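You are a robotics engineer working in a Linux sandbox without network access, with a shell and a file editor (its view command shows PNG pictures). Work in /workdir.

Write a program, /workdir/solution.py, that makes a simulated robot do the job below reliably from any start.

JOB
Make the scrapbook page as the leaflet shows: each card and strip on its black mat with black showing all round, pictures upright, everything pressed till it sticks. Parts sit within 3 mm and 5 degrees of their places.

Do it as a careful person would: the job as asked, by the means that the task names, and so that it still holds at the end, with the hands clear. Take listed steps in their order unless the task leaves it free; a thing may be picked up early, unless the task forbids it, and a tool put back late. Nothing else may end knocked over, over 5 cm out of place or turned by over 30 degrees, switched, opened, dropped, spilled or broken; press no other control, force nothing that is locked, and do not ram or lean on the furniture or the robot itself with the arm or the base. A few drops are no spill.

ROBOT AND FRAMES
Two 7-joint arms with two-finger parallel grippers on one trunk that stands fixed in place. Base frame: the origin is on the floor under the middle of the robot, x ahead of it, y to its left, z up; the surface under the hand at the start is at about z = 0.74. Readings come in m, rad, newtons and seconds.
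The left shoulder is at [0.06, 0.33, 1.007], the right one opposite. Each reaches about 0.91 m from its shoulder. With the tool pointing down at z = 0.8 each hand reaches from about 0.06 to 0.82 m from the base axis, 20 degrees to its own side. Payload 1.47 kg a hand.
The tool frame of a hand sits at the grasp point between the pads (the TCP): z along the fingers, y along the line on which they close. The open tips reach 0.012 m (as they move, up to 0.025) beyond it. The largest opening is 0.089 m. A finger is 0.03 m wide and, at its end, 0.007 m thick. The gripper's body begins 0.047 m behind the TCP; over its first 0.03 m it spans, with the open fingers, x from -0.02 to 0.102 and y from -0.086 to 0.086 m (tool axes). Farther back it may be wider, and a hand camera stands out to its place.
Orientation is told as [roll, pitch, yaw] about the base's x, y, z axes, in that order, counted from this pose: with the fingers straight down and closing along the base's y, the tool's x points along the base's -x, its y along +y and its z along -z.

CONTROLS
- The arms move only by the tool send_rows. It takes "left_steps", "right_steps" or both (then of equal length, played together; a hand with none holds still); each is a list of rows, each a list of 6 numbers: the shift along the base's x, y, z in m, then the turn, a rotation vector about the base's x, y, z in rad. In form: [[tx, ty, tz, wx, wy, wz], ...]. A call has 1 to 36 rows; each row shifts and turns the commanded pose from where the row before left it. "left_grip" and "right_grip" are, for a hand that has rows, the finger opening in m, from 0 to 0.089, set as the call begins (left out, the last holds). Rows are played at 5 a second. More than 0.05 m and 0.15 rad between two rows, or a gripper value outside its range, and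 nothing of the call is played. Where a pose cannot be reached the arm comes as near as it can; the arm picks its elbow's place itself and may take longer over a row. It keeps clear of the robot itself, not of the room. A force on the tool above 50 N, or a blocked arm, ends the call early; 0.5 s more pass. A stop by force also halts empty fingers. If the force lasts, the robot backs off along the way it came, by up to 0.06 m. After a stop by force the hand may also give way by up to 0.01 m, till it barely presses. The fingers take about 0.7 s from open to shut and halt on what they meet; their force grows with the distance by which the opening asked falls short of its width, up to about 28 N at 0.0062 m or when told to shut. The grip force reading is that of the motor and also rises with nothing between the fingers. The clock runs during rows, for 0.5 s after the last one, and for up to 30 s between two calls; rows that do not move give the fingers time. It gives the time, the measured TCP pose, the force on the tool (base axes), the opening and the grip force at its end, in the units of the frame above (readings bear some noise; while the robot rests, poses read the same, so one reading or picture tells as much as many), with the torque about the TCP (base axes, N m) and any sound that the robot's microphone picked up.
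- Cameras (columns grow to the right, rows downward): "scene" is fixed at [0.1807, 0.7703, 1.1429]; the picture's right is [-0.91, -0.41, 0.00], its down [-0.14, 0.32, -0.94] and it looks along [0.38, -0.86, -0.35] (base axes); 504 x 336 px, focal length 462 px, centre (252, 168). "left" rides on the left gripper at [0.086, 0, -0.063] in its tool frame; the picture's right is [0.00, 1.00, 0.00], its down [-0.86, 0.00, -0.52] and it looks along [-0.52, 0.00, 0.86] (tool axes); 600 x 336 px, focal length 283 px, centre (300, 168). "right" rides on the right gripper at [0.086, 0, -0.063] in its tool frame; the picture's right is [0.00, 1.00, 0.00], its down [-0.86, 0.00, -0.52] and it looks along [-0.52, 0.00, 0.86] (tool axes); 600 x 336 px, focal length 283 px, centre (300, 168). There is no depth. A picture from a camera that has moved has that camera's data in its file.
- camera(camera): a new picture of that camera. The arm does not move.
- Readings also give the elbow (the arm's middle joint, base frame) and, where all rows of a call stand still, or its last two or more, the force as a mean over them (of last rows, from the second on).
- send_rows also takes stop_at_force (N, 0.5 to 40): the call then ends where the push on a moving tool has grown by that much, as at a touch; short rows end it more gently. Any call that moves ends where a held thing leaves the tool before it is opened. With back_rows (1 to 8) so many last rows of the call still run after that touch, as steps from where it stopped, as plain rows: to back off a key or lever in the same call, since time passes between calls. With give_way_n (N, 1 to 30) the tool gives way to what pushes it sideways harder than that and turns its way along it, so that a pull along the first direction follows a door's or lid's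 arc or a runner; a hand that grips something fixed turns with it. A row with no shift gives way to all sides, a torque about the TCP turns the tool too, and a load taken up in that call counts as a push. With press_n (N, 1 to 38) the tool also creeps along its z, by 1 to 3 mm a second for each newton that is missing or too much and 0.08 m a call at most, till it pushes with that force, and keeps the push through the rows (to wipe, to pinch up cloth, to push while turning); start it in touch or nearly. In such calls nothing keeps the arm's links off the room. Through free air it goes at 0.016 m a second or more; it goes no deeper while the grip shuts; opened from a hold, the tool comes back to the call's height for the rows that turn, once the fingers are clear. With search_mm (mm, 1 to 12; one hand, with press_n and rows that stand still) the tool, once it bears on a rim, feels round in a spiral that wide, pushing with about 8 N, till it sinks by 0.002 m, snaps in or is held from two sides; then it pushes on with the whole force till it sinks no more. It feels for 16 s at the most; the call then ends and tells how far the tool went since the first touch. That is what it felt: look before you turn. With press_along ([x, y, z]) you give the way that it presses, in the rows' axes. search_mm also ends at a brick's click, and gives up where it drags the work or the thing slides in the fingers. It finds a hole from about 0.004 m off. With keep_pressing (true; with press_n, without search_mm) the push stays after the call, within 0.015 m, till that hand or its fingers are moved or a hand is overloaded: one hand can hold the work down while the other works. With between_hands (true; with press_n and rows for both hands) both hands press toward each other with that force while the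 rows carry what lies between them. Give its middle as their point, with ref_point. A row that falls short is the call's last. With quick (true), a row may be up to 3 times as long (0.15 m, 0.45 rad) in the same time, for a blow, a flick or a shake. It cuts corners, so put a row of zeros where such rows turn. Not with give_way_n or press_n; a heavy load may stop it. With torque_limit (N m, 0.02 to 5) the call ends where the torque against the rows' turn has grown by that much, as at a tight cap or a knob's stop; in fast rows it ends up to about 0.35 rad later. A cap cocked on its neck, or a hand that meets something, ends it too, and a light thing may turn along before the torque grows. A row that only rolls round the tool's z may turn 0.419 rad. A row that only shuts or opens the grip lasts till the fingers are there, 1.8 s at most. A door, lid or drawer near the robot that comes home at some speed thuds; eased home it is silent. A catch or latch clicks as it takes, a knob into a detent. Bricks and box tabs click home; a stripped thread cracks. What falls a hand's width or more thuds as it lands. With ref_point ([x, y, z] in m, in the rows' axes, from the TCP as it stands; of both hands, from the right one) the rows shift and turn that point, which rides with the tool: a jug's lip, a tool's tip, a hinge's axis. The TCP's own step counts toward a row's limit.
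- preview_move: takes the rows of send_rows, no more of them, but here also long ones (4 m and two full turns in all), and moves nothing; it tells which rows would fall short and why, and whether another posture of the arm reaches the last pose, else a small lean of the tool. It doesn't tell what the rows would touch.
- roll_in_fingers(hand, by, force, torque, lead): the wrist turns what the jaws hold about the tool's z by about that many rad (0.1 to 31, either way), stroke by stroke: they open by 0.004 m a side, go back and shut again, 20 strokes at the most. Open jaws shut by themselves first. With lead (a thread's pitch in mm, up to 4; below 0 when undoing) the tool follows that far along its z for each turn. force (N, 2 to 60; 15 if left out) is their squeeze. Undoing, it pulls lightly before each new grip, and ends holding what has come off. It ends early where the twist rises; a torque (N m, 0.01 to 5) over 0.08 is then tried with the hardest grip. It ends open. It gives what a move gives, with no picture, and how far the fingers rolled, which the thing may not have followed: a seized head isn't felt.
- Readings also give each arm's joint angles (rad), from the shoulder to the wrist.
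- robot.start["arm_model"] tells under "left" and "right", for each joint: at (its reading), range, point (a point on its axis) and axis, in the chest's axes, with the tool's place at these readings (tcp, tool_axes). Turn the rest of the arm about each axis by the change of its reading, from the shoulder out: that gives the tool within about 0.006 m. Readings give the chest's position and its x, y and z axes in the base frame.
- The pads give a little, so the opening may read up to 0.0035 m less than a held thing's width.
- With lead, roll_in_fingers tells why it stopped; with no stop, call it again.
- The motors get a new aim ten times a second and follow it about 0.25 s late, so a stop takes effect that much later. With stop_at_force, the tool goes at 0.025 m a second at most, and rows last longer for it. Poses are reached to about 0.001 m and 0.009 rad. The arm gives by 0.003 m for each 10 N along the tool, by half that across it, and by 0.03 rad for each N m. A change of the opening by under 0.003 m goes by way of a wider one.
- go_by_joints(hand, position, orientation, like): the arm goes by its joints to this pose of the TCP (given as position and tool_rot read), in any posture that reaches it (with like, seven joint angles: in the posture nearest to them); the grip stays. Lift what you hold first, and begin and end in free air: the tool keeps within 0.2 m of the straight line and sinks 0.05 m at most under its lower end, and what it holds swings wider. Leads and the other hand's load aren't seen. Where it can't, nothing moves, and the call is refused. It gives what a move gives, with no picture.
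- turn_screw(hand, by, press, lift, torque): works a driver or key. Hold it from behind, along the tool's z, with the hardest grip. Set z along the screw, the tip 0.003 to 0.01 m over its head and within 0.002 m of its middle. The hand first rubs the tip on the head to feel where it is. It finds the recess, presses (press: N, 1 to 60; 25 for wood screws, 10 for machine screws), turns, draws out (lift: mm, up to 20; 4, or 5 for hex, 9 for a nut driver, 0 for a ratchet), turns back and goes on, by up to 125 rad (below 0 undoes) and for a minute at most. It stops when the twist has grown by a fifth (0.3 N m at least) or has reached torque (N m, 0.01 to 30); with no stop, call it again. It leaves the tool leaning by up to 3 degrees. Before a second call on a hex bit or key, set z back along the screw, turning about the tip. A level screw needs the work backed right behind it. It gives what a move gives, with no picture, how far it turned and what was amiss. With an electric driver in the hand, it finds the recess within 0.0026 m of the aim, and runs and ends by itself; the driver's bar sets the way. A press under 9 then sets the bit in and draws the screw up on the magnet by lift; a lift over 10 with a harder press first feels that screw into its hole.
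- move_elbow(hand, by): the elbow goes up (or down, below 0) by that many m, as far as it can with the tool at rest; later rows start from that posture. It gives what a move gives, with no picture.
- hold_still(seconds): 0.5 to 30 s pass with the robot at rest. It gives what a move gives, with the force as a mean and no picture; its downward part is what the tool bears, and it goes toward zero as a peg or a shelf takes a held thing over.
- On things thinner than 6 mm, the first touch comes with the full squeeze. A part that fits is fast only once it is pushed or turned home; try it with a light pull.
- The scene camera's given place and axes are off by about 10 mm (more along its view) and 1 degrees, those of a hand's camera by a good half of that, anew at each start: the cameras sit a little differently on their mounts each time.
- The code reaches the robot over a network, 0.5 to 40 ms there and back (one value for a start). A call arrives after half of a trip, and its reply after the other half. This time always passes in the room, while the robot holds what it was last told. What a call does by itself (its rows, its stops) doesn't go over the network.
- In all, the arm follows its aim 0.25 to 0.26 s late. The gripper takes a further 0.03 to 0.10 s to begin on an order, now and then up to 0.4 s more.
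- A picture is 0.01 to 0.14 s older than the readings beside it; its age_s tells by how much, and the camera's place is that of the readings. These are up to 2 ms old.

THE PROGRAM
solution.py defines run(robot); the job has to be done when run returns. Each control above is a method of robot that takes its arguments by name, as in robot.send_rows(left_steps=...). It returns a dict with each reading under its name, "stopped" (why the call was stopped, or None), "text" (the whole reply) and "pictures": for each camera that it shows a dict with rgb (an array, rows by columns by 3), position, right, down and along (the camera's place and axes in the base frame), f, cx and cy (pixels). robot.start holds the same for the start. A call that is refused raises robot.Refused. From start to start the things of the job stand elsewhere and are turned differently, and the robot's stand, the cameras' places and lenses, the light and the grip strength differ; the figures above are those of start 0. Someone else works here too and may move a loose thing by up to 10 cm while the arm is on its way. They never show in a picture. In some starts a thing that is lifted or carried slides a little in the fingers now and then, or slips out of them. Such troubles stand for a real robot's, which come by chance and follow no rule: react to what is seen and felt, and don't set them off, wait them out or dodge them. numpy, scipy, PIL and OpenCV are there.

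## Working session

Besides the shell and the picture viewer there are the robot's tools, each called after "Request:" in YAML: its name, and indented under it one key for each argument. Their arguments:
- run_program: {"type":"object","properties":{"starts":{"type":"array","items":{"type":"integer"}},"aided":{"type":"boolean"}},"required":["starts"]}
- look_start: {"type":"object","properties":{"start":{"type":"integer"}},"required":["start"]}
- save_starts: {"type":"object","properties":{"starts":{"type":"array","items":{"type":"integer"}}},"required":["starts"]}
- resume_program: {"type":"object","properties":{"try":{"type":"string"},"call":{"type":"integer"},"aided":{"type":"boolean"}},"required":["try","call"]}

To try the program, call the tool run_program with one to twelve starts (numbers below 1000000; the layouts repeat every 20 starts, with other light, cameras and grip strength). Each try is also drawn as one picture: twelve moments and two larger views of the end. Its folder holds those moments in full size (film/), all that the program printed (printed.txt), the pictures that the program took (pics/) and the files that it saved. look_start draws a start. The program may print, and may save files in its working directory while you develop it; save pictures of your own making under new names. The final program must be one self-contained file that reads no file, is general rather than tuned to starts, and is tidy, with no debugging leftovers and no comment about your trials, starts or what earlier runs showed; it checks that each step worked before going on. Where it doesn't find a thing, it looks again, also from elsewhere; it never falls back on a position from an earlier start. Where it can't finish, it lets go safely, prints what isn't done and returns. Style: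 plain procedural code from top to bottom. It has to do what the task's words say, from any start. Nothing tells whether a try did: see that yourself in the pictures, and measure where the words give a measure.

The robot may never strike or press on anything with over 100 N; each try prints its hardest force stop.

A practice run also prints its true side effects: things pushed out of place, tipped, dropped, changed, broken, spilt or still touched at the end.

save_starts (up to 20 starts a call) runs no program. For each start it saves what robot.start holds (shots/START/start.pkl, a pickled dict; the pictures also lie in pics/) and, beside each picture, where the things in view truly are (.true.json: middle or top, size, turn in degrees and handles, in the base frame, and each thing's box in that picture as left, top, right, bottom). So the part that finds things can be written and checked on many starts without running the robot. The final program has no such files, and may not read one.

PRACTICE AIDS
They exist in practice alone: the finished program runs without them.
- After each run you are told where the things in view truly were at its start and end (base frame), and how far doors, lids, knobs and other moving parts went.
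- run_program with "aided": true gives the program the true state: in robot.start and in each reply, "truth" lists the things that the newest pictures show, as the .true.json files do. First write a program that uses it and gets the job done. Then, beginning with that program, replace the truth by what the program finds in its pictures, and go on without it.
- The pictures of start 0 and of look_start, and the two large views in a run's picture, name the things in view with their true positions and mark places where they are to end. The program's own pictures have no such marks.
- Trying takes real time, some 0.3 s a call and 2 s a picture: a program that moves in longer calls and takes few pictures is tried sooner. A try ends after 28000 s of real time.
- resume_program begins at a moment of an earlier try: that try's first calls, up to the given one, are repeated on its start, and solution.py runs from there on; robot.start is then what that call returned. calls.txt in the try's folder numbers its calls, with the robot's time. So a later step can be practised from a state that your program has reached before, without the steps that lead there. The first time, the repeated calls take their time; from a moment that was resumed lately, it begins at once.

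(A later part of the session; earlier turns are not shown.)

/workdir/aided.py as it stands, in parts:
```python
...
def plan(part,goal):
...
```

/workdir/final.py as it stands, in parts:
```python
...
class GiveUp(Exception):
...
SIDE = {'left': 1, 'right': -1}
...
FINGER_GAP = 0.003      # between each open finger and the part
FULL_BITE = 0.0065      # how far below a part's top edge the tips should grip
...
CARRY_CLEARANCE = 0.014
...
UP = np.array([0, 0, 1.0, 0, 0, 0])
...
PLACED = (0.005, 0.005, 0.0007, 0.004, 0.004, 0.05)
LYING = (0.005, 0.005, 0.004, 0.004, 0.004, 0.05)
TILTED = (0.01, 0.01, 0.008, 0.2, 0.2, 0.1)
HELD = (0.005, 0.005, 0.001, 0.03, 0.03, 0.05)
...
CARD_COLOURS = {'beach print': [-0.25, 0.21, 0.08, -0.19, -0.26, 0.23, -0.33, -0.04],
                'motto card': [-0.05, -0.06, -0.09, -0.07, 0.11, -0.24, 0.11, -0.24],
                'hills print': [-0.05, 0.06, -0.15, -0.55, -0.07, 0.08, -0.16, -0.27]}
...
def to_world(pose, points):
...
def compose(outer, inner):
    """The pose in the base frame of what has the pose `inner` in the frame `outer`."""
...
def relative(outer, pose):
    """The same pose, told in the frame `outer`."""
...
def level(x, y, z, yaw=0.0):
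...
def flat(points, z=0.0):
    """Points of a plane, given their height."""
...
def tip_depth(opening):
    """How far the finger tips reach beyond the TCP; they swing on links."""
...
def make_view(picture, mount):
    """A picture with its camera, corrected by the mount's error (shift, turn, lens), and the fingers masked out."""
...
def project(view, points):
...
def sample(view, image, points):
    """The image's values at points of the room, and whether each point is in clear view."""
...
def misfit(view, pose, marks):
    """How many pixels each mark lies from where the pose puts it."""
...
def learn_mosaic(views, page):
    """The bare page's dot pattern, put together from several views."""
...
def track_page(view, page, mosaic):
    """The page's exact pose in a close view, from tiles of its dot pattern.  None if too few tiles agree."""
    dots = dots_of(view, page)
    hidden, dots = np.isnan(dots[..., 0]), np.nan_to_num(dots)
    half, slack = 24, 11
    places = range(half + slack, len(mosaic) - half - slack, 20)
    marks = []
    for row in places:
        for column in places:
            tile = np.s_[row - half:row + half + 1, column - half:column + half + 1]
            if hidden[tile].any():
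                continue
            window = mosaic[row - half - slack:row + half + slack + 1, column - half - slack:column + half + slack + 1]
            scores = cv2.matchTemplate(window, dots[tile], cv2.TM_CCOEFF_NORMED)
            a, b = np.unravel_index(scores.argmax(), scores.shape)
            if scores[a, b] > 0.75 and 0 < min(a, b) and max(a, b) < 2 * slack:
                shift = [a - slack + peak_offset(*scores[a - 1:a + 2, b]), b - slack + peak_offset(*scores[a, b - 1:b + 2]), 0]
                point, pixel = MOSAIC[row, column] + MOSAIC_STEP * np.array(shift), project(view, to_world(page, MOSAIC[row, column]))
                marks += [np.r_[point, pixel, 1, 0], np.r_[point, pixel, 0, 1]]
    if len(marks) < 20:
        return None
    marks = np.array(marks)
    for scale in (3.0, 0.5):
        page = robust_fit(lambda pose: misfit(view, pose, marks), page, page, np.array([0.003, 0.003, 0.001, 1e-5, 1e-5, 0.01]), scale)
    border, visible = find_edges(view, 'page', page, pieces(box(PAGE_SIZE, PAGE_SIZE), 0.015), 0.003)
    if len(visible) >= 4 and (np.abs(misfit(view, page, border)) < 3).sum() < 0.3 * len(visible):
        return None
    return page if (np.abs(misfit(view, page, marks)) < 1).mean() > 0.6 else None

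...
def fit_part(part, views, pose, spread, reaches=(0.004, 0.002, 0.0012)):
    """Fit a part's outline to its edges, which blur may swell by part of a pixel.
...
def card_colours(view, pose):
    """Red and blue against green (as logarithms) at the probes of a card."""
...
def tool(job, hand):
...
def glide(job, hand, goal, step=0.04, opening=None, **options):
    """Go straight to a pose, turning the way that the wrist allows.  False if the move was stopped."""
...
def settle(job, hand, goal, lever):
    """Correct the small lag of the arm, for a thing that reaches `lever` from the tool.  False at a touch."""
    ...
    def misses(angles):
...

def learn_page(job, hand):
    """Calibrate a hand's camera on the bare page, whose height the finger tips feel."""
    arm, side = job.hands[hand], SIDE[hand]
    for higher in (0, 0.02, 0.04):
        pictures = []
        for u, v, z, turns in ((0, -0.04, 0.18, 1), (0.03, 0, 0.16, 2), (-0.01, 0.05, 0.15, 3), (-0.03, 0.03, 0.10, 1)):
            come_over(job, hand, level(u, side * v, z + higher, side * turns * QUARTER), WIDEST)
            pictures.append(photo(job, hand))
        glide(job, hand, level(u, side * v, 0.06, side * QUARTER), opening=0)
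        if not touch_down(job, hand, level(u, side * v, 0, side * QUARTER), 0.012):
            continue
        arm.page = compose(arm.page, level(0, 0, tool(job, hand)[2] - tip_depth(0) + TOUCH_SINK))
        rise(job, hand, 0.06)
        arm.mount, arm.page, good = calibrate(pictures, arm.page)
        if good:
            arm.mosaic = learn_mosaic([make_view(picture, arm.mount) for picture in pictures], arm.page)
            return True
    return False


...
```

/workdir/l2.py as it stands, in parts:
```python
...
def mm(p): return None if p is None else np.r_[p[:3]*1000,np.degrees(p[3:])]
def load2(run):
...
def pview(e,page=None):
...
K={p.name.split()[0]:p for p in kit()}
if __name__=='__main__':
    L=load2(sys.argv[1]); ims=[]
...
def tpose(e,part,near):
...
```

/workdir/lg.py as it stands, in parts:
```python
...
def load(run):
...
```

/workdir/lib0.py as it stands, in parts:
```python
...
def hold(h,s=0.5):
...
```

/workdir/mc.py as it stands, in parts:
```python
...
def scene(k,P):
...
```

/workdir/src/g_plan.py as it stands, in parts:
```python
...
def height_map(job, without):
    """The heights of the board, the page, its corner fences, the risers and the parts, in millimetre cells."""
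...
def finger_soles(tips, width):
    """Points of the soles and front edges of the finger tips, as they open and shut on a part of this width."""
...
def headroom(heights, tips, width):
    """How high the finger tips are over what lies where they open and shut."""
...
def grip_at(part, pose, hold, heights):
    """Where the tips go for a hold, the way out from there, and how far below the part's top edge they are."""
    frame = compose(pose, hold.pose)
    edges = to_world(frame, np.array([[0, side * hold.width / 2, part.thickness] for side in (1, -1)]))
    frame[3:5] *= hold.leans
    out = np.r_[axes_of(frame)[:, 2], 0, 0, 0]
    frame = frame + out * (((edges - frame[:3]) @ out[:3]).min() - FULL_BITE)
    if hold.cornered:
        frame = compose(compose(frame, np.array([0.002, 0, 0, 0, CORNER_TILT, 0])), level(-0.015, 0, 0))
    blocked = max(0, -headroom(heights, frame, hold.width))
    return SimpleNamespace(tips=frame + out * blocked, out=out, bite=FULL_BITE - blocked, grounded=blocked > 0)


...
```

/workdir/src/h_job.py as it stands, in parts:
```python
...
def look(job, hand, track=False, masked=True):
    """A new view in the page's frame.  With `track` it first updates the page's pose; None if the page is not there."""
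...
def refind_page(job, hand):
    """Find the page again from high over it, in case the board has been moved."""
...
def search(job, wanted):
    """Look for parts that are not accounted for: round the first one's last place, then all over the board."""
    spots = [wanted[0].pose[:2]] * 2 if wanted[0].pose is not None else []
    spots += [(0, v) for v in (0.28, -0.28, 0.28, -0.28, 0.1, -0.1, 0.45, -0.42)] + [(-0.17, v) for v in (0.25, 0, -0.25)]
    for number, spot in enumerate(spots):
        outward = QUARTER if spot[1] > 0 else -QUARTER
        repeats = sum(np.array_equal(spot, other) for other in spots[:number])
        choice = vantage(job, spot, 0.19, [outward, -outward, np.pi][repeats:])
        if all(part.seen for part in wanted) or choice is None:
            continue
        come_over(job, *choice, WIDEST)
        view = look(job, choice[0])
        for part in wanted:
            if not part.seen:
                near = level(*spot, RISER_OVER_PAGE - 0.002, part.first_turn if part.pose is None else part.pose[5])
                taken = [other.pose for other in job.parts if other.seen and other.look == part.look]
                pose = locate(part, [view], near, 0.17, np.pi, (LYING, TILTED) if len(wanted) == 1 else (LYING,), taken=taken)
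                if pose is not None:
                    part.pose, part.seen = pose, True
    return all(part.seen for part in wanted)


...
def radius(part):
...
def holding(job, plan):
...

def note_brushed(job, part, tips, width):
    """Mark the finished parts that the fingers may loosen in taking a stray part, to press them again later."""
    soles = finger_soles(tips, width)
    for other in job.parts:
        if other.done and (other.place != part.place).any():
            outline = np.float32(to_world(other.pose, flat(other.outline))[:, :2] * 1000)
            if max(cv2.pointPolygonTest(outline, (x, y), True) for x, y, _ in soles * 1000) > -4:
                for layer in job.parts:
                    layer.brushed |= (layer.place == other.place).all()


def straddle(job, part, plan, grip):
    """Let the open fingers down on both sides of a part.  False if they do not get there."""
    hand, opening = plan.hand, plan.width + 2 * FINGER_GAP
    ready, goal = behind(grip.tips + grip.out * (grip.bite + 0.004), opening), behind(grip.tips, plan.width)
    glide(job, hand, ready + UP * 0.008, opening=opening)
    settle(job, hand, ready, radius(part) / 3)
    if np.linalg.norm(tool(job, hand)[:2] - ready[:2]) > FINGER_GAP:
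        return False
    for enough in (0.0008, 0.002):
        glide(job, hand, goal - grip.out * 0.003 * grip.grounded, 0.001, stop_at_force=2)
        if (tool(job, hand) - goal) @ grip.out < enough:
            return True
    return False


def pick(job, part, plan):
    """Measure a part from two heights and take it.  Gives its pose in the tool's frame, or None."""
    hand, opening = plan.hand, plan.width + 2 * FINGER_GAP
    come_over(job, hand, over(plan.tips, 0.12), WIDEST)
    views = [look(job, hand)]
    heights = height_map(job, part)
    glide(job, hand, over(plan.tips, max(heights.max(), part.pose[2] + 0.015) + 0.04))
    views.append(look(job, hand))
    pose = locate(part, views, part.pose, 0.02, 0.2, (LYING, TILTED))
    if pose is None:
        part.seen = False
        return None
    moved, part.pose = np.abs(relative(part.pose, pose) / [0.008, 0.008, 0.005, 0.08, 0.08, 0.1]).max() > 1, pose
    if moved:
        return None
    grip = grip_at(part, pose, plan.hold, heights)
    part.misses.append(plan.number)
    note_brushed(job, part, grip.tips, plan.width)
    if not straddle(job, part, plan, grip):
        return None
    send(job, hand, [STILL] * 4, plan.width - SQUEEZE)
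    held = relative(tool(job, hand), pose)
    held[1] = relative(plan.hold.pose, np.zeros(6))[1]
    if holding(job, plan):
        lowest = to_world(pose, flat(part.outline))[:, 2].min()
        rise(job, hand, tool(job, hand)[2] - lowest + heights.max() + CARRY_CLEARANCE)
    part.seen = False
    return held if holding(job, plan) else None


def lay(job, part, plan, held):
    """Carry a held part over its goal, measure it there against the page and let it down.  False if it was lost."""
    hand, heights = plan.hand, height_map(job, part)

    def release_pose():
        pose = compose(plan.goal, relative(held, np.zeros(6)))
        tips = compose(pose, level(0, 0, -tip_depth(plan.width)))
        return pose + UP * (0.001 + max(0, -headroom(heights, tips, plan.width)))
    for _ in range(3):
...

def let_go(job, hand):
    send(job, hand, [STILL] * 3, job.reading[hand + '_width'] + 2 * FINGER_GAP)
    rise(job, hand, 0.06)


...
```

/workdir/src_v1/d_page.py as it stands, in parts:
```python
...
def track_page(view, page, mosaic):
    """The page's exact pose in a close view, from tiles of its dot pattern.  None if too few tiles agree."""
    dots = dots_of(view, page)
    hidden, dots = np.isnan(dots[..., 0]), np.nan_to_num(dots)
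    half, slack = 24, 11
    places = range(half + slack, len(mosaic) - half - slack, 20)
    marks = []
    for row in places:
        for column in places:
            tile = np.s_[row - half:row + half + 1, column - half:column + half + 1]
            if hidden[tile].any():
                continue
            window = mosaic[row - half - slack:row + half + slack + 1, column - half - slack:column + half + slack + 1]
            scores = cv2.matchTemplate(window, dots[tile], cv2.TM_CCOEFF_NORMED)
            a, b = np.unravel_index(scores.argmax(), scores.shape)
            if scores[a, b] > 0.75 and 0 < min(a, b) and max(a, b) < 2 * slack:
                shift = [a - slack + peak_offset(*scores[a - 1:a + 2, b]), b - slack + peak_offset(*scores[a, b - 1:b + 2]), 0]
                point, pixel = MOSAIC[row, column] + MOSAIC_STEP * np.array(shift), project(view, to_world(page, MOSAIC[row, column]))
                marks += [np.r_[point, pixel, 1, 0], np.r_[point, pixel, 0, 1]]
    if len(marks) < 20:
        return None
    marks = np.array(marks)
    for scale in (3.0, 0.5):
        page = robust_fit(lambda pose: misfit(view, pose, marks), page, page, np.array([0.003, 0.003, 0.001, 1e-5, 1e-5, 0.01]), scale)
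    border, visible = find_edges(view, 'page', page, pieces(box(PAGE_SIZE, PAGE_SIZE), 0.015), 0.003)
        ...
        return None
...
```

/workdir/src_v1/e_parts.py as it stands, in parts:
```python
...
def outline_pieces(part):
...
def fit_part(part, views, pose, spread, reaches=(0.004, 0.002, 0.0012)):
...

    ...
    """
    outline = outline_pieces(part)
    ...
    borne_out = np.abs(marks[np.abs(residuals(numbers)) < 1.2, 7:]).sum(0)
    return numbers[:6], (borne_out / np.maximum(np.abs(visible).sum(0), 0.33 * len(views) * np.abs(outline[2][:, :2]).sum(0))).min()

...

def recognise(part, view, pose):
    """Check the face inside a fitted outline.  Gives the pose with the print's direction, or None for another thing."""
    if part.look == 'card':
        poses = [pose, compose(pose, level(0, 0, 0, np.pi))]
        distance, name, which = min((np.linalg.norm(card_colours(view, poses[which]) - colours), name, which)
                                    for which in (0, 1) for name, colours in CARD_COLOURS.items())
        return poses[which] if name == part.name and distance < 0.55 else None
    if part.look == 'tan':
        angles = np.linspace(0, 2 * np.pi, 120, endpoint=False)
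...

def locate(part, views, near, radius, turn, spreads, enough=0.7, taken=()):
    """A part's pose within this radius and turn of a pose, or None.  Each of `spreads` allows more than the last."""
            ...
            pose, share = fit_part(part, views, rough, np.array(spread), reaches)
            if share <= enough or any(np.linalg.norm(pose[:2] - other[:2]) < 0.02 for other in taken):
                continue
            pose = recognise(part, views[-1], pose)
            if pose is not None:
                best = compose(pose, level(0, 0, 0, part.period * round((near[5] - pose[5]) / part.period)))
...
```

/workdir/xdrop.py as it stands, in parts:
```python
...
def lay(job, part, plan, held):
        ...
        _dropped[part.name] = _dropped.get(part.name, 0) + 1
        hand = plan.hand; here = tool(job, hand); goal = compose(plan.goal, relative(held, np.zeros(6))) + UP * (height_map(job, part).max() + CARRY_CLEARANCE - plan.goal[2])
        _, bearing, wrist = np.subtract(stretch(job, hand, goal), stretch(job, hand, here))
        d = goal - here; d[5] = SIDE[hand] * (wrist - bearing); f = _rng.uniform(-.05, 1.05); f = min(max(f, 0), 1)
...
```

View /workdir/v/a.png

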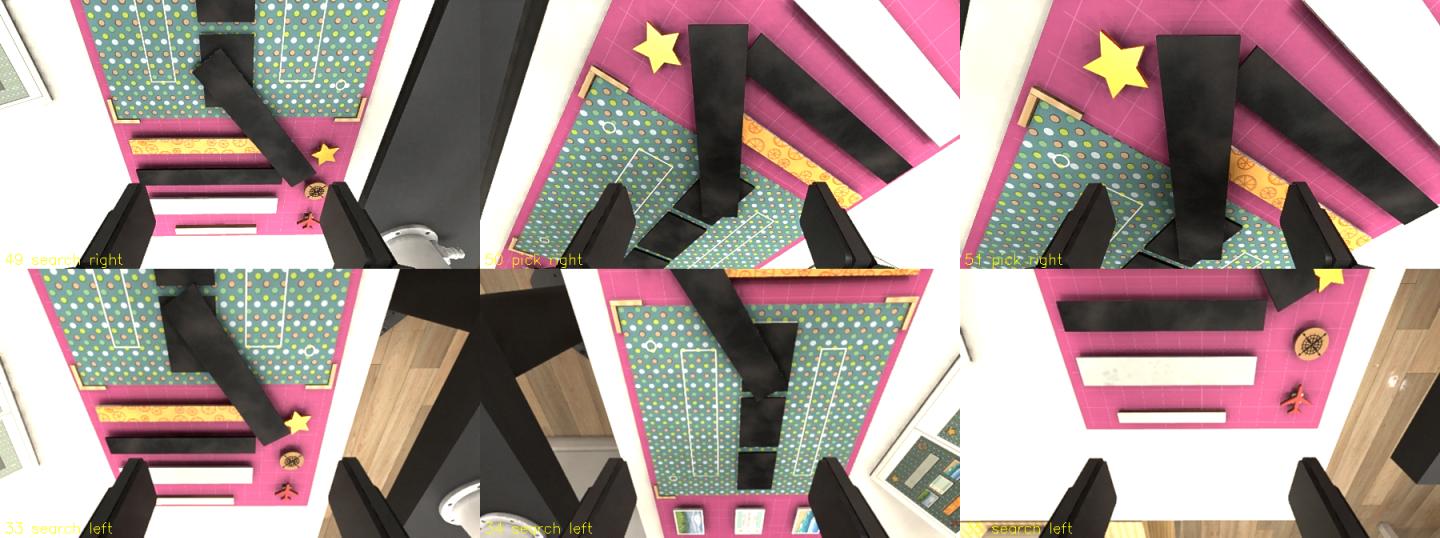

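```bash
cd /workdir; grep -A16 "^ 733  plan hills" runs/037_start10/out.txt | grep -v settle | cut -c1-160; grep -B2 -A22 "#150" runs/037_start10/out.txt | grep -v "settle\|touch" | cut -c1-160; python3 l2.py 037_start10 64 65 68 72 76 150
```

```text
 733  plan hills print right 64 cost 11.2 tips [-105.3 -218.1    3.7    0.     0.   -90.1] 
 745   #63 pick hills print [-105.6 -218.     6.4    0.1   -0.     0.1] | [-106. -218.    6.    0.]
 754  picked 0.0513 27.2 [ -0.3   0.  -20.8  -0.1  -0.3  89.7]
 758    PAGE NOT TRACKED #64
 773  refind False [531.4  91.1 748.1   0.    0.    0. ]
 778    PAGE NOT TRACKED #68
 790  refind False [531.4  91.1 748.1   0.    0.    0. ]
 795    PAGE NOT TRACKED #72
 809  refind False [531.4  91.1 748.1   0.    0.    0. ]
 809  laid [-19.9 -58.9  -0.2] tip z 235.0 [0.6, 0.2, 0.7]
 814   #76 check hills print None | [-21. -59.   6.   5.] tilt 10
 817   #77 check hills print None | [-21. -59.   6.   5.] tilt 10
 817  check hills print False off 46.3
 821  refind True [531.7  91.2 748.1   0.    0.    0.1]
 833   #79 search hills print [-20.9 -58.6   7.1   3.3 -10.    4.2] | [-21. -59.   6.   5.] tilt 10
 833  plan hills print right 30 LEAN1 cost 13.5 tips [ -20.9  -58.6    7.1   -3.3   10.  -175.8] 
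1628  check motto card True off 0.9
1628 == done motto card [-0.3 -0.4  0.   0.   0.   0.4]
1631   #150 check hills print None | [ 10. -94.   4.   0.]
1635   #151 check hills print [ 10.2 -93.6   4.   -0.1   0.   -0.5] | [ 10. -94.   4.   0.]
1635  check hills print True off 0.9
1640   #152 check grey band [-68.7   0.1   3.9  -0.   -0.   -0.3] | [-69.   0.   4.   0.]
1640  check grey band True off 1.8
1651    pressing [-0.3, -0.3, 16.9]
1662    pressing [-0.9, -0.8, 16.1]
1673    pressing [-0.8, -1.3, 15.8]
1684    pressing [0.1, 0.1, 16.1]
1689   #153 check grey band [-67.4  -0.8   4.    0.1  -0.   -0.2] | [-67.  -1.   4.   0.]
1689  check grey band True off 3.2
1689  plan grey band left 34 cost 10.2 tips [-67.3  34.2   4.    0.    0.  -90.2] 
1701   #155 pick grey band [-67.6  -0.4   4.1  -0.    0.   -0.2] | [-67.  -1.   4.   0.]
1710  picked 0.0352 27.2 [ 34.7  -0.  -24.7   0.1  -0.1  90.1]
1713   #156 lay grey band [-70.2   1.3   8.6   0.   -0.   -0.2] | [-71.   0.   8.   0.]
1724  laid [-69.8   1.6   0.1] tip z 4.5 [0.1, 0.2, 0.1]
```

View /workdir/v/a.png

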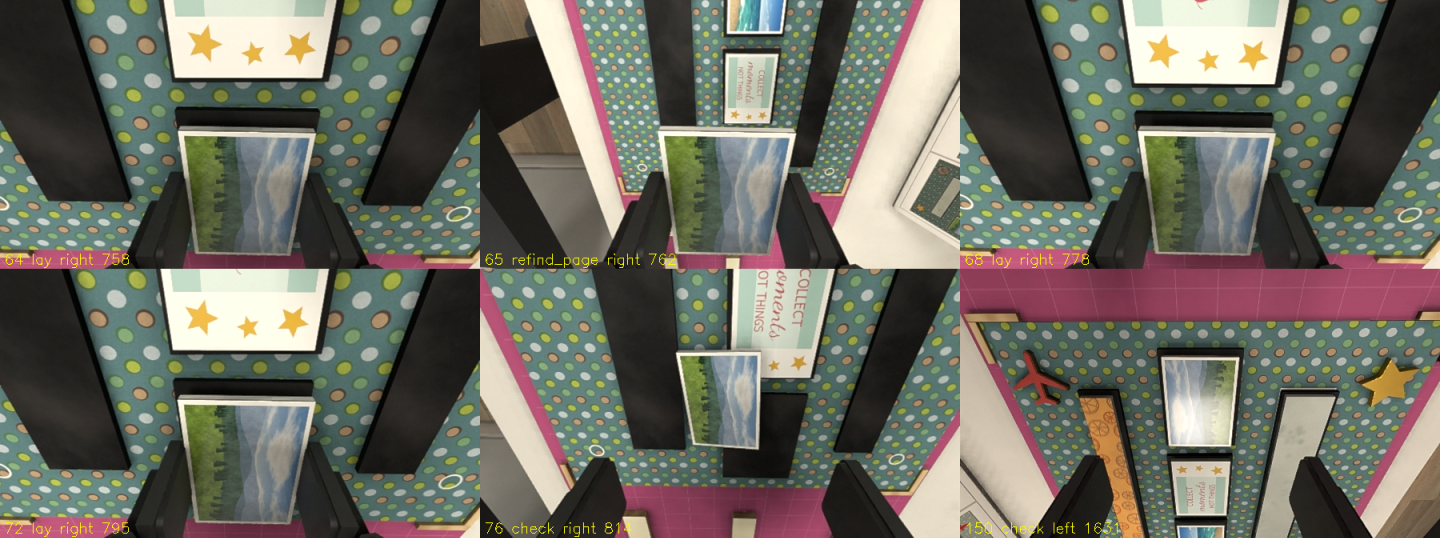

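```bash
cd /workdir; cat mkmos.py; cat > dbg.py <<'EOF'
from l2 import *
import final
def mosaics(L):
    out={}
    for h in SIDE:
        es=[e for e in L if e.tag=='learn_page' and e.hand==h][-4:]; nxt=[e for e in L if e.tag!='learn_page' and e.hand==h][0]
        out[h]=learn_mosaic([make_view(e.pic,nxt.mount) for e in es],nxt.page)
    return out
if __name__=='__main__':
  L=load2(sys.argv[1]); M=mosaics(L)
  import inspect
  src=inspect.getsource(track_page).replace("    if len(marks) < 20:","    print('tiles',len(marks)//2)\n    if len(marks) < 20:").replace("    if len(visible) >= 4","    print('border',len(visible),misfit(view,page,border).round(1),'inl',(np.abs(misfit(view, page, marks)) < 1).mean(),mm(page))\n    if len(visible) >= 4")
  exec(src)
  for i in map(int,sys.argv[2:]):
    e=L[i]; print(i,mm(e.page),mm(track_page(make_view(e.pic,e.mount),e.page,M[e.hand])))
EOF
python3 dbg.py 037_start10 64 68 72 76
```

```text
from l2 import *
L=load2(sys.argv[1]); M={}
for h in SIDE:
    es=[e for e in L if e.hand==h]; later=[e for e in es if e.tag!='learn_page'][0]
    M[h]=learn_mosaic([make_view(e.pic,later.mount) for e in es if e.tag=='learn_page'][-4:],later.page)
pickle.dump(M,open('mos.pkl','wb'))
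tiles 9
64 [531.4  91.1 748.1   0.    0.    0. ] None
tiles 8
68 [531.4  91.1 748.1   0.    0.    0. ] None
tiles 9
72 [531.4  91.1 748.1   0.    0.    0. ] None
tiles 101
border 23 [-0.4 -0.1 -0.  -0.3 -0.2 -0.1 -0.1 -0.2 -0.  -0.3 -0.2  0.2 -0.1 -0.1  0.1 -0.2 -0.4  0.2  0.   0.3 -0.4 -0.2 -0.2] inl 1.0 [531.8  90.8 748.2  -0.   -0.    0. ]
76 [531.4  91.1 748.1   0.    0.    0. ] [531.8  90.8 748.2  -0.   -0.    0. ]
```

```bash
cd /workdir; python3 - <<'EOF'
from dbg import *
for run,idx in (('037_start10',(150,151)),('037_start3',(82,83,84,85))):
    L=load2(run); M=mosaics(L)
    for i in idx:
        e=L[i]; pg=track_page(make_view(e.pic,e.mount),e.page,M[e.hand]); v=pview(e,pg); part=K['hills']
        p,s=fit_part(part,[v],level(.010,-.094,.004),np.array(PLACED),(0.003,.002,.0012)); print(i,mm(p),s,(card_colours(v,p)*100).round(),[round(np.linalg.norm(card_colours(v,p)-c),2) for c in CARD_COLOURS.values()])
print(CARD_COLOURS)
EOF
```

```text
150 [ 10.3 -93.6   4.   -0.1  -0.   -0.4] 1.0 [  1.  -2.  -2. -20.  -4.   2. -10. -24.] [np.float64(0.56), np.float64(0.4), np.float64(0.4)]
151 [ 10.2 -93.6   4.   -0.1   0.   -0.5] 1.0 [ -0.  -1.  -4. -29.  -5.   3. -16. -34.] [np.float64(0.58), np.float64(0.49), np.float64(0.31)]
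82 [ 10.3 -93.9   4.   -0.2  -0.   -0.1] 1.0 [ -2.   6.  -5. -13.  -6.  10. -12. -15.] [np.float64(0.46), np.float64(0.47), np.float64(0.45)]
83 [ 10.3 -93.7   4.   -0.1   0.   -0.1] 1.0 [ -3.   7.  -7. -20.  -7.  10. -17. -23.] [np.float64(0.46), np.float64(0.51), np.float64(0.36)]
84 [ 10.9 -93.5   4.1  -0.1   0.    0.3] 1.0 [ -2.   6.  -5. -13.  -6.  10. -11. -16.] [np.float64(0.46), np.float64(0.47), np.float64(0.45)]
85 [ 10.9 -93.4   4.   -0.1   0.    0.2] 1.0 [ -3.   7.  -7. -22.  -7.  10. -16. -23.] [np.float64(0.46), np.float64(0.51), np.float64(0.35)]
{'beach print': [-0.25, 0.21, 0.08, -0.19, -0.26, 0.23, -0.33, -0.04], 'motto card': [-0.05, -0.06, -0.09, -0.07, 0.11, -0.24, 0.11, -0.24], 'hills print': [-0.05, 0.06, -0.15, -0.55, -0.07, 0.08, -0.16, -0.27]}
```

```bash
cd /workdir; cat > cc.py <<'EOF'
from l2 import *
import os
R=[]
for d in sorted(glob.glob('runs/*/log2.pkl')):
    run=d.split('/')[1]
    try: L=load2(run)
    except Exception as x: continue
    for i,e in enumerate(L):
        if not e.truth or e.tag in('learn_page','refind_page','_run') : continue
        v=pview(e)
        for k in ('beach','motto','hills'):
            if not any(k in t['name'] for t in e.truth): continue
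            part=K[k]; p=tpose(e,part,(0,0)); px=project(v,to_world(p,flat(part.outline*.8,.004)))
            if (px<0).any() or (px>[599,335]).any() or p[2]>.012: continue
            if not sample(v,v.rgb,to_world(p,flat(part.outline*.8,.004))[None])[1].all(): continue
            if e.tag=='search' and i%2 or e.tag!='search' and np.linalg.norm(p[:2]-v.origin[:2])>.12: continue
            q,s=fit_part(part,[v],p,np.array(LYING),(.003,.0012))
            if s>.7: R.append((run,i,k,card_colours(v,q),card_colours(v,compose(q,level(0,0,0,np.pi)))))
pickle.dump(R,open('cc.pkl','wb')); print(len(R))
EOF
time python3 cc.py; cat > cc2.py <<'EOF'
import pickle,numpy as np
from final import CARD_COLOURS
np.set_printoptions(precision=2,suppress=True,linewidth=170)
R=pickle.load(open('cc.pkl','rb')); T=np.array(list(CARD_COLOURS.values())); idx={'beach':0,'motto':1,'hills':2}
def unit(x): return x/np.linalg.norm(x,axis=-1,keepdims=True)
def cen(x,a): y=x.reshape(*x.shape[:-1],4,2); return (y-a*y.mean(-2,keepdims=True)).reshape(x.shape)
X=np.array([[r[3],r[4]] for r in R]); y=np.array([idx[r[2]] for r in R])
for name,f in [('dist',lambda:-np.linalg.norm(X[:,:,None]-T,axis=-1))]+[('cos%.1f'%a,(lambda a=a:unit(cen(X,a))@unit(cen(T,a)).T)) for a in (0,.5,1)]:
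    S=f().reshape(len(X),6); good=S[np.arange(len(X)),y]; S2=S.copy(); S2[np.arange(len(X)),y]=-9; m=good-S2.max(1)
    print(name,'wrong',(m<0).sum(),'good',np.percentile(good,[0,1,5,50]),'margin',np.percentile(m,[0,1,5,50]),[R[i][:3] for i in np.argsort(m)[:3]])
print(np.array([np.median(X[y==k,0],0) for k in range(3)]))
EOF
python3 cc2.py
```

```text
189
dist wrong 5 good [-0.5  -0.45 -0.32 -0.11] margin [-0.08 -0.04  0.11  0.43] [('037_start10', 56, 'beach'), ('037_start10', 150, 'hills'), ('037_start10', 80, 'motto')]
cos0.0 wrong 3 good [0.5  0.73 0.92 0.99] margin [-0.19 -0.02  0.27  0.43] [('037_start10', 80, 'motto'), ('037_start10', 56, 'beach'), ('037_start10', 81, 'motto')]
cos0.5 wrong 2 good [0.32 0.81 0.92 0.99] margin [-0.23  0.11  0.24  0.39] [('037_start10', 80, 'motto'), ('037_start10', 81, 'motto'), ('037_start3', 82, 'hills')]
cos1.0 wrong 2 good [0.22 0.78 0.91 1.  ] margin [-0.58  0.04  0.2   0.32] [('037_start10', 80, 'motto'), ('037_start10', 81, 'motto'), ('037_start10', 150, 'hills')]
[[-0.27  0.21  0.1  -0.2  -0.27  0.21 -0.34 -0.04]
 [-0.05 -0.08 -0.08 -0.07  0.12 -0.23  0.13 -0.23]
 [-0.04  0.06 -0.13 -0.54 -0.06  0.07 -0.17 -0.28]]
real	0m31.005s
user	0m29.216s
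sys	0m0.810s
```

```bash
cd /workdir; python3 - <<'EOF'
def sub(f,a,b,n=1):
    s=open(f).read(); assert s.count(a)>=1,(f,a); open(f,'w').write(s.replace(a,b) if n==0 else s.replace(a,b,n))
sub('src/d_page.py',"len(mosaic) - half - slack, 20)","len(mosaic) - half - slack, 12)")
sub('src/e_parts.py','''        poses = [pose, compose(pose, level(0, 0, 0, np.pi))]
        distance, name, which = min((np.linalg.norm(card_colours(view, poses[which]) - colours), name, which)
                                    for which in (0, 1) for name, colours in CARD_COLOURS.items())
        return poses[which] if name == part.name and distance < 0.55 else None
''','''        poses = [pose, compose(pose, level(0, 0, 0, np.pi))]
        likeness, name, which = max((hues(card_colours(view, poses[which])) @ hues(colours), name, which)
                                    for which in (0, 1) for name, colours in CARD_COLOURS.items())
        return poses[which] if name == part.name and likeness > 0.7 else None
''')
sub('src/e_parts.py','''def recognise(''','''def hues(colours):
    """A card's colours as a unit vector, which glare and colour cast change little."""
    pairs = np.reshape(colours, (-1, 2))
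    pairs = pairs - 0.5 * pairs.mean(0)
    return pairs.ravel() / (np.linalg.norm(pairs) + 1e-9)


def recognise(''')
sub('src/e_parts.py',"0.33 * len(views)","0.25 * len(views)")
sub('src/e_parts.py',"spreads, enough=0.7, taken=()):","spreads, enough=0.7):")
sub('src/e_parts.py',"""            if share <= enough or any(np.linalg.norm(pose[:2] - other[:2]) < 0.02 for other in taken):
                continue
            pose = recognise(part, views[-1], pose)
""","""            pose = recognise(part, views[-1], pose) if share > enough else None
""")
sub('src/e_parts.py','''def locate(''','''def apart(view, part, parts):
    """The view in which to look for a part: a black one shows no edge on other black ones, so those are masked."""
    clear = view.clear.copy()
    for other in parts:
        if other is not part and other.seen and other.look == part.look == 'black':
            points = to_world(other.pose, np.vstack([flat(other.outline), outline_pieces(other)[0]]) + [0, 0, other.thickness])
            points = points[(points - view.origin) @ view.axes[:, 2] > 0.01]
            if len(points):
                cv2.fillConvexPoly(clear, cv2.convexHull(np.int32(project(view, points).round())), 0)
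    return SimpleNamespace(**dict(vars(view), clear=clear))


def locate(''')
sub('src/h_job.py',"""                taken = [other.pose for other in job.parts if other.seen and other.look == part.look]
                pose = locate(part, [view], near, 0.17, np.pi, (LYING, TILTED) if len(wanted) == 1 else (LYING,), taken=taken)
""","""                spreads = (LYING, TILTED) if len(wanted) == 1 else (LYING,)
                pose = locate(part, [apart(view, part, job.parts)], near, 0.17, np.pi, spreads)
""")
sub('src/h_job.py',"""    pose = locate(part, views, part.pose, 0.02, 0.2, (LYING, TILTED))
""","""    pose = locate(part, [apart(view, part, job.parts) for view in views], part.pose, 0.02, 0.2, (LYING, TILTED))
    part.misses.append(plan.number)
""")
sub('src/h_job.py',"""    part.misses.append(plan.number)
    note_brushed""","""    note_brushed""")
sub('src/h_job.py',"""    if moved:
        return None
""","""    if moved:
        part.misses.pop()
        return None
""")
sub('src/h_job.py',"    hand, opening = plan.hand, plan.width + 2 * FINGER_GAP\n    come_over","    hand = plan.hand\n    come_over")
sub('src/h_job.py',"grip.out * 0.003 * grip.grounded","grip.out * 0.002 * grip.grounded")
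sub('src/g_plan.py',"""    return SimpleNamespace(tips=frame + out * blocked, out=out, bite=FULL_BITE - blocked, grounded=blocked > 0)
""","""    tips = frame + out * blocked
    grounded = blocked > 0 and finger_soles(tips, hold.width)[:, 2].min() < 0.001
    return SimpleNamespace(tips=tips, out=out, bite=FULL_BITE - blocked, grounded=grounded)
""")
s=open('src/h_job.py').read()
a=s.index("def lay("); b=s.index('def let_go(')
s=s[:a]+'''def release_pose(plan, held, heights):
    """The tool's pose at which a held part is let go: just over its goal, with the tips clear of what lies there."""
    pose = compose(plan.goal, relative(held, np.zeros(6)))
    tips = compose(pose, -UP * tip_depth(plan.width))
    return pose + UP * (0.001 + max(0, -headroom(heights, tips, plan.width)))


def carry(job, part, plan, held, heights):
    """Bring a held part close over its goal.  Gives the view from there, or None if it or the page is gone."""
    above = release_pose(plan, held, heights)
    glide(job, plan.hand, above + UP * (heights.max() + CARRY_CLEARANCE - plan.goal[2]))
    if holding(job, plan):
        glide(job, plan.hand, above + UP * 0.004, 0.005, stop_at_force=3)
    return look(job, plan.hand, track=True, masked=part.look == 'black') if holding(job, plan) else None


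def lay(job, part, plan, held):
    """Carry a held part to its goal, measure it there against the page and let it down.  False if it was lost."""
    hand, heights = plan.hand, height_map(job, part)
    view = carry(job, part, plan, held, heights)
    if view is None and holding(job, plan):
        refind_page(job, hand)
        view = carry(job, part, plan, held, heights)
    here = tool(job, hand)
    pose = view and locate(part, [view], compose(here, held), 0.015, 0.25, (HELD,), 0.4)
    held = held if pose is None else relative(here, pose)
    if holding(job, plan):
        release = release_pose(plan, held, heights)
        settle(job, hand, release + UP * 0.003, radius(part))
        glide(job, hand, release, 0.001, stop_at_force=2)
        settle(job, hand, release, radius(part))
    part.pose = compose(tool(job, hand), held)
    if holding(job, plan):
        part.pose[2:5], part.misses = plan.goal[2:5], []
    return holding(job, plan)


'''+s[b:]
open('src/h_job.py','w').write(s)
EOF
sh build.sh xdrop.py; cat > rs.py <<'EOF'
"""offline: replay search for a stray part"""
from l2 import *
import mc
def stray(run,k,idx,pair=False):
    L=load2(run); job=mc.scene(k,(.5,0)); part=job.parts[k]; part.seen=False
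    for i in idx:
        e=L[i]; t=tpose(e,part,(0,0)) if any(part.name.split()[0] in x['name'] for x in e.truth) else None
        if t is None: continue
        if pair: p=locate(part,[apart(pview(x),part,job.parts) for x in L[i-1:i+1]],t+[.002,-.004,.004,0,0,0],.02,.2,(LYING,TILTED))
        else: p=locate(part,[apart(pview(e),part,job.parts)],level(t[0]+.02,t[1]-.03,.004,t[5]+.3),.17,np.pi,(LYING,TILTED))
        print(i,mm(p),mm(t))
if __name__=='__main__':
    stray('037_start6',3,range(33,46)); stray('037_start1',3,(51,55,59),True)
EOF
python3 rs.py; python3 dbg.py 037_start10 64 68 | grep -v border; cat ev.py | head -30
```

```text
1115 final.py
33 [-39.2 144.1   5.7  -0.   -0.   31.5] [-38.2 139.8   7.9   0.    0.   32. ]
34 None [-38.2 139.8   7.9   0.    0.   32. ]
35 None [-38.2 139.8   7.9   0.    0.   32. ]
36 None [-38.3 141.2   8.2   0.    0.   31.9]
37 [-39.  136.    2.6   0.   -0.   33.4] [-38.2 139.8   7.9   0.    0.   32. ]
38 None [-38.3 141.2   8.2   0.    0.   31.9]
39 [-39.6 144.4   6.5  -0.2  -1.8  31.8] [-38.2 139.8   7.9   0.    0.   32. ]
40 None [-38.3 141.2   8.2   0.    0.   31.9]
41 None [-38.2 139.8   7.9   0.    0.   32. ]
42 None [-38.3 141.2   8.2   0.    0.   31.9]
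43 [-35.7 140.6   4.8   0.   -0.   31.8] [-38.2 139.8   7.9   0.    0.   32. ]
44 None [-38.3 141.2   8.2   0.    0.   31.9]
45 None [-38.3 141.2   8.2   0.    0.   31.9]
51 [-30.8 160.6  10.8   0.3   0.   37.3] [-30.6 161.4   9.    0.    0.   38.1]
55 [-36.1 168.2   9.2   0.2   0.   37.4] [-31.2 162.3   9.    0.    0.   38.2]
59 [-30.8 161.8   9.4   2.3  -1.8  37.3] [-30.9 162.3   9.    0.    0.   38.2]
tiles 29
64 [531.4  91.1 748.1   0.    0.    0. ] [531.8  90.9 748.3   0.   -0.    0.1]
tiles 37
68 [531.4  91.1 748.1   0.    0.    0. ] [531.5  90.7 748.    0.    0.    0.1]
import pickle,sys,numpy as np,time
from lg import sheet
for f in ('a_head','b_kit','c_geometry','d_page','e_parts'): exec(open(f'src/{f}.py').read())
import l2
np.set_printoptions(precision=1,suppress=True,linewidth=170)
K={p.name.split()[0] if 'mat' not in p.name else 'mat':p for p in kit()}
D=pickle.load(open('set.pkl','rb'))
def ev(names,show=False):
    rng=np.random.default_rng(0); R={}; bad=[]
    for run,i,tag,n,pic,m,p in D:
        if n not in names: continue
        v=make_view(pic,m); part=K[n]
        if tag=='lay' and part.look!='black': v.clear[:]=1
        for rep in range(2):
            g=p+np.r_[rng.uniform(-.003,.003,2),0,0,0,rng.uniform(-.015,.015)]
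            q=locate(part,[v],g,.015,.2,({'pick':LYING,'lay':HELD,'check':PLACED}[tag],),.4 if tag=='lay' else .7)
            if q is None: R.setdefault((n,tag),[]).append([np.nan]*5); bad.append((run,i,tag,n,None,v,p,q)); continue
            sh=fit_part(part,[v],q,np.array(PLACED),(.0012,))[1]
            d=relative(p,q)*[1e3,1e3,1e3,57.3,57.3,57.3]; R.setdefault((n,tag),[]).append(np.r_[d[[0,1,2,5]],sh*10])
            if tag!='pick' and abs(d[:2]).max()>1.6: bad.append((run,i,tag,n,d,v,p,q))
    for k,a in sorted(R.items()):
        a=np.array(a); print(*k,len(a),'none',np.isnan(a[:,0]).sum(),'med',np.nanmedian(a,0),'sd',np.nanstd(a,0)[:4].round(2).tolist(),'minshare %.1f'%np.nanmin(a[:,4]),'>1.6:',(abs(a[:,:2]).max(1)>1.6).sum())
    if show:
        ims=[]; seen=set()
        for b in bad:
            if b[:2] in seen: continue
            seen.add(b[:2]); print(*b[:5]); im,M=l2.crop(b[5],K[b[3]],b[6],(b[7],),2 if K[b[3]].look=='black' else 1.2,380)
            mk,_=find_edges(b[5],K[b[3]].look,b[6],outline_pieces(K[b[3]]),0.003,K[b[3]].thickness)
            for a in mk[:,3:5]@M[:,:2].T+M[:,2]: cv2.circle(im,tuple(map(int,a)),2,(255,0,0),-1)
            ims.append(im)
```

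Request:
run_program:
  starts: [1,6,11,16]
  aided: true

```text
start 1: the program ran to its end; ended at 1849 s after 1171 calls; force stops 0; side effects: none; picture: runs/038_start1/film.png
truly, at the start (base frame, m): thin black strip middle [0.42, 0.135, 0.756], turned 0.0 degrees; orange pattern strip middle [0.42, 0.08, 0.756], turned 0.0 degrees; small black mat middle [0.495, -0.442, 0.756], turned -90.0 degrees; small beach print middle [0.495, -0.328, 0.756], turned -90.0 degrees; small black mat middle [0.385, -0.442, 0.756], turned -90.0 degrees; motto card middle [0.385, -0.328, 0.756], turned -90.0 degrees; small black mat middle [0.275, -0.442, 0.756], turned -90.0 degrees; small hills print middle [0.275, -0.328, 0.756], turned -90.0 degrees; broad black strip middle [0.42, 0.264, 0.756], turned 0.0 degrees; grey marbled band middle [0.42, 0.196, 0.756], turned 0.0 degrees; gold chipboard star middle [0.262, 0.095, 0.757], turned -90.0 degrees; brown chipboard compass middle [0.26, 0.165, 0.756], turned -90.0 degrees; red chipboard aeroplane middle [0.26, 0.235, 0.757], turned -90.0 degrees; polka-dot album page middle [0.38, -0.11, 0.747], turned -90.0 degrees; pink project board middle [0.38, -0.11, 0.747], turned -90.0 degrees; scrapbook page leaflet middle [0.712, -0.187, 0.873], turned -88.0 degrees
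truly, at the end (base frame, m): thin black strip middle [0.467, -0.111, 0.75], turned -90.0 degrees; orange pattern strip middle [0.467, -0.109, 0.754], turned -90.0 degrees; small black mat middle [0.392, -0.015, 0.75], turned -90.0 degrees; small beach print middle [0.393, -0.015, 0.754], turned -90.0 degrees; small black mat middle [0.391, -0.109, 0.75], turned -90.0 degrees; motto card middle [0.392, -0.11, 0.754], turned -90.0 degrees; small black mat middle [0.392, -0.203, 0.75], turned -90.0 degrees; small hills print middle [0.391, -0.203, 0.754], turned -90.0 degrees; broad black strip middle [0.311, -0.109, 0.75], turned -90.0 degrees; grey marbled band middle [0.311, -0.109, 0.754], turned -90.0 degrees; gold chipboard star middle [0.259, -0.22, 0.75], turned -90.0 degrees; brown chipboard compass middle [0.258, 0.0, 0.75], turned -89.0 degrees; red chipboard aeroplane middle [0.509, -0.224, 0.75], turned -90.0 degrees
The page is finished.

start 6: the program ran to its end; ended at 1836 s after 1213 calls; force stops 0; side effects: none; picture: runs/038_start6/film.png
truly, at the start (base frame, m): thin black strip middle [0.57, 0.185, 0.756], turned 0.0 degrees; orange pattern strip middle [0.57, 0.13, 0.756], turned 0.0 degrees; small black mat middle [0.645, -0.392, 0.756], turned -90.0 degrees; small beach print middle [0.645, -0.278, 0.756], turned -90.0 degrees; small black mat middle [0.535, -0.392, 0.756], turned -90.0 degrees; motto card middle [0.535, -0.278, 0.756], turned -90.0 degrees; small black mat middle [0.425, -0.392, 0.756], turned -90.0 degrees; small hills print middle [0.425, -0.278, 0.756], turned -90.0 degrees; broad black strip middle [0.57, 0.314, 0.756], turned 0.0 degrees; grey marbled band middle [0.57, 0.246,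 0.756], turned 0.0 degrees; gold chipboard star middle [0.412, 0.145, 0.757], turned -90.0 degrees; brown chipboard compass middle [0.41, 0.215, 0.756], turned -90.0 degrees; red chipboard aeroplane middle [0.41, 0.285, 0.757], turned -90.0 degrees; polka-dot album page middle [0.53, -0.06, 0.747], turned -90.0 degrees; pink project board middle [0.53, -0.06, 0.747], turned -90.0 degrees
truly, at the end (base frame, m): thin black strip middle [0.616, -0.059, 0.75], turned -90.0 degrees; orange pattern strip middle [0.617, -0.059, 0.754], turned -90.0 degrees; small black mat middle [0.54, -0.155, 0.75], turned -90.0 degrees; small beach print middle [0.542, 0.035, 0.754], turned -90.0 degrees; small black mat middle [0.54, -0.06, 0.75], turned -90.0 degrees; motto card middle [0.54, -0.061, 0.754], turned -90.0 degrees; small black mat middle [0.54, 0.034, 0.75], turned -90.0 degrees; small hills print middle [0.541, -0.154, 0.754], turned -90.0 degrees; broad black strip middle [0.461, -0.061, 0.75], turned -90.0 degrees; grey marbled band middle [0.461, -0.061, 0.754], turned -90.0 degrees; gold chipboard star middle [0.409, -0.17, 0.75], turned -89.0 degrees; brown chipboard compass middle [0.406, 0.05, 0.75], turned -89.0 degrees; red chipboard aeroplane middle [0.658, -0.175, 0.75], turned -90.0 degrees
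The page is finished.

start 11: the program ran to its end; ended at 1642 s after 1130 calls; force stops 0; side effects: none; picture: runs/038_start11/film.png
truly, at the start (base frame, m): thin black strip middle [0.47, 0.285, 0.756], turned 0.0 degrees; orange pattern strip middle [0.47, 0.23, 0.756], turned 0.0 degrees; small black mat middle [0.545, -0.292, 0.756], turned -90.0 degrees; small beach print middle [0.545, -0.178, 0.756], turned -90.0 degrees; small black mat middle [0.435, -0.292, 0.756], turned -90.0 degrees; motto card middle [0.435, -0.178, 0.756], turned -90.0 degrees; small black mat middle [0.325, -0.292, 0.756], turned -90.0 degrees; small hills print middle [0.325, -0.178, 0.756], turned -90.0 degrees; broad black strip middle [0.47, 0.414, 0.756], turned 0.0 degrees; grey marbled band middle [0.47, 0.346, 0.756], turned 0.0 degrees; gold chipboard star middle [0.312, 0.245, 0.757], turned -90.0 degrees; brown chipboard compass middle [0.31, 0.315, 0.756], turned -90.0 degrees; red chipboard aeroplane middle [0.31, 0.385, 0.757], turned -90.0 degrees; polka-dot album page middle [0.43, 0.04, 0.747], turned -90.0 degrees; pink project board middle [0.43, 0.04, 0.747], turned -90.0 degrees; scrapbook page leaflet middle [0.744, -0.002, 0.873], turned -96.0 degrees
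truly, at the end (base frame, m): thin black strip middle [0.516, 0.042, 0.75], turned -90.0 degrees; orange pattern strip middle [0.47, 0.23, 0.756], turned 0.0 degrees; small black mat middle [0.426, -0.029, 0.755], turned -90.0 degrees; small beach print middle [0.441, 0.134, 0.754], turned -90.0 degrees; small black mat middle [0.44, 0.041, 0.75], turned -89.0 degrees; motto card middle [0.441, 0.04, 0.754], turned -90.0 degrees; small black mat middle [0.441, 0.135, 0.75], turned -90.0 degrees; small hills print middle [0.44, -0.052, 0.756], turned -91.0 degrees; broad black strip middle [0.361, 0.042, 0.75], turned -89.0 degrees; grey marbled band middle [0.47, 0.346, 0.756], turned 0.0 degrees; gold chipboard star middle [0.312, 0.245, 0.757], turned -90.0 degrees; brown chipboard compass middle [0.31, 0.315, 0.756], turned -90.0 degrees; red chipboard aeroplane middle [0.31, 0.385, 0.757], turned -90.0 degrees
Not done: hills print, grey band, orange strip, aeroplane, compass, star

start 16: the program ran to its end; ended at 1234 s after 825 calls; force stops 0; side effects: none; picture: runs/038_start16/film.png
truly, at the start (base frame, m): thin black strip middle [0.52, 0.335, 0.756], turned 0.0 degrees; orange pattern strip middle [0.52, 0.28, 0.756], turned 0.0 degrees; small black mat middle [0.595, -0.242, 0.756], turned -90.0 degrees; small beach print middle [0.595, -0.128, 0.756], turned -90.0 degrees; small black mat middle [0.485, -0.242, 0.756], turned -90.0 degrees; motto card middle [0.485, -0.128, 0.756], turned -90.0 degrees; small black mat middle [0.375, -0.242, 0.756], turned -90.0 degrees; small hills print middle [0.375, -0.128, 0.756], turned -90.0 degrees; broad black strip middle [0.52, 0.464, 0.756], turned 0.0 degrees; grey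 marbled band middle [0.52, 0.396, 0.756], turned 0.0 degrees; gold chipboard star middle [0.362, 0.295, 0.757], turned -90.0 degrees; brown chipboard compass middle [0.36, 0.365, 0.756], turned -90.0 degrees; red chipboard aeroplane middle [0.36, 0.435, 0.757], turned -90.0 degrees; polka-dot album page middle [0.48, 0.09, 0.747], turned -90.0 degrees; pink project board middle [0.48, 0.09, 0.747], turned -90.0 degrees; scrapbook page leaflet middle [0.781, 0.216, 0.873], turned -93.0 degrees
truly, at the end (base frame, m): thin black strip middle [0.567, 0.09, 0.75], turned -90.0 degrees; orange pattern strip middle [0.567, 0.09, 0.754], turned -90.0 degrees; small black mat middle [0.491, -0.004, 0.75], turned -90.0 degrees; small black mat middle [0.492, 0.09, 0.75], turned -90.0 degrees; motto card middle [0.492, 0.091, 0.754], turned -90.0 degrees; small hills print middle [0.491, -0.004, 0.754], turned -90.0 degrees; broad black strip middle [0.412, 0.09, 0.75], turned -90.0 degrees; grey marbled band middle [0.412, 0.09, 0.754], turned -90.0 degrees; brown chipboard compass middle [0.36, 0.365, 0.756], turned -90.0 degrees; red chipboard aeroplane middle [0.555, 0.065, 0.759], turned -20.0 degrees
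Not done: aeroplane, compass, star
```

```bash
cd /workdir; python3 sd.py 038
```

```text
===== 038_start1
128 left mat : plan 0.9 0.7
189 middle ma : plan 0.2 0.2
244 right mat : plan drop0.02 plan 0.7 0.6
336 broad bla : plan 3.0 plan drop0.00 plan 0.9 1.0
514 thin blac : plan drop0.33 plan FAIL planL #51none 2.0 1.7
664 beach pri : plan drop0.00 plan 0.7 2.0
758 motto car : plan drop0.00 plan 1.0 1.0
852 hills pri : plan drop0.21 planL 0.7 0.6
945 grey band : plan drop0.77 planC FAIL planL 0.6 0.6
1102 orange st : plan drop0.02 plan 1.5 1.5
1238 aeroplane : plan TRAVEL FAIL plan TRAVEL FAIL plan TRAVEL FAIL planC TRAVEL FAIL plan TRAVEL FAIL plan TRAVEL drop0.08 planR 301.9 plan 0.8 1.1
1606 compass : plan 2.3 plan 0.6 0.6
1690 star : plan drop0.93 plan FAIL plan 0.6 0.7
None end: 2.0 1.0 0.6 0.6 2.0 0.9 0.7 0.7 | The page is finished.
===== 038_start11
130 left mat : plan drop0.60 plan 0.2 0.2
225 middle ma : plan drop0.95 plan 1.1 1.0
327 right mat : plan drop0.25 planL 0.9 0.9
420 broad bla : plan drop0.78 planCL #44none 1.5 1.7
557 thin blac : plan drop0.45 planL 1.1 2.2
697 beach pri : plan drop0.38 plan 0.9 1.4
795 motto car : plan drop0.26 plan 2.4 plan 1.2 1.2
932 end: plan drop0.43 plan #85none #86none UNSEEN plan #92none #93none UNSEEN planL #99none #100none UNSEEN plan FAIL planL #108none #109none UNSEEN planL #115none #116none UNSEEN planL #122none #123none UNSEEN planL #129none #130none UNSEEN #133none #134none UNSEEN #135none #136none UNSEEN #137none 15.4 plan FAIL planL #144none #145none UNSEEN planL FAIL plan FAIL planL #157none #158none UNSEEN planL #164none #165none UNSEEN | Stopped: the hills print will not stay in its place Not done: hills print, grey band, orange strip, aeroplane, compass, star
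===== 038_start16
128 left mat : plan 1.2 1.2
181 middle ma : plan 0.7 0.7
242 right mat : plan drop0.98 plan 0.7 0.8
340 broad bla : plan drop0.45 plan 0.8 0.8
482 thin blac : plan drop0.37 plan STOP FAIL plan 2.1 plan 0.3 0.3
696 beach pri : plan 0.6 0.6
758 motto car : plan 1.8 1.8
816 hills pri : plan drop0.16 planL #71none FAIL planL 1.1 1.0
933 grey band : plan 0.7 0.7
1032 orange st : plan drop0.47 plan 0.5 0.5
1166 end: plan drop0.80 planNone | Stopped: no hand can take the aeroplane to its place Not done: aeroplane, compass, star
===== 038_start6
134 left mat : plan drop0.91 plan 0.6 0.6
235 middle ma : plan 0.4 0.5
299 right mat : plan drop1.00 plan 0.7 0.7
397 broad bla : plan drop0.09 plan FAIL plan FAIL plan 0.8 0.8
614 thin blac : plan 1.9 2.0
709 beach pri : plan drop0.05 plan 1.3 1.5
811 motto car : plan drop0.74 plan 0.7 0.8
906 hills pri : plan 1.0 1.4
964 grey band : plan drop0.60 plan 0.6 0.6
1103 orange st : plan drop0.82 plan 1.4 1.4
1244 aeroplane : plan drop0.76 planC FAIL planL 0.9 3.2 plan 0.7 #112none #113none UNSEEN 5.9 plan 0.6 0.7
1513 compass : plan drop0.94 plan 1.1 1.0
1613 star : plan drop0.52 plan 1.2 1.0
None beach pri : 1.6 2.9
None orange st : 0.6 1.4 0.8 1.4 1.9
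None end: 0.8 0.9 1.0 | The page is finished.
```

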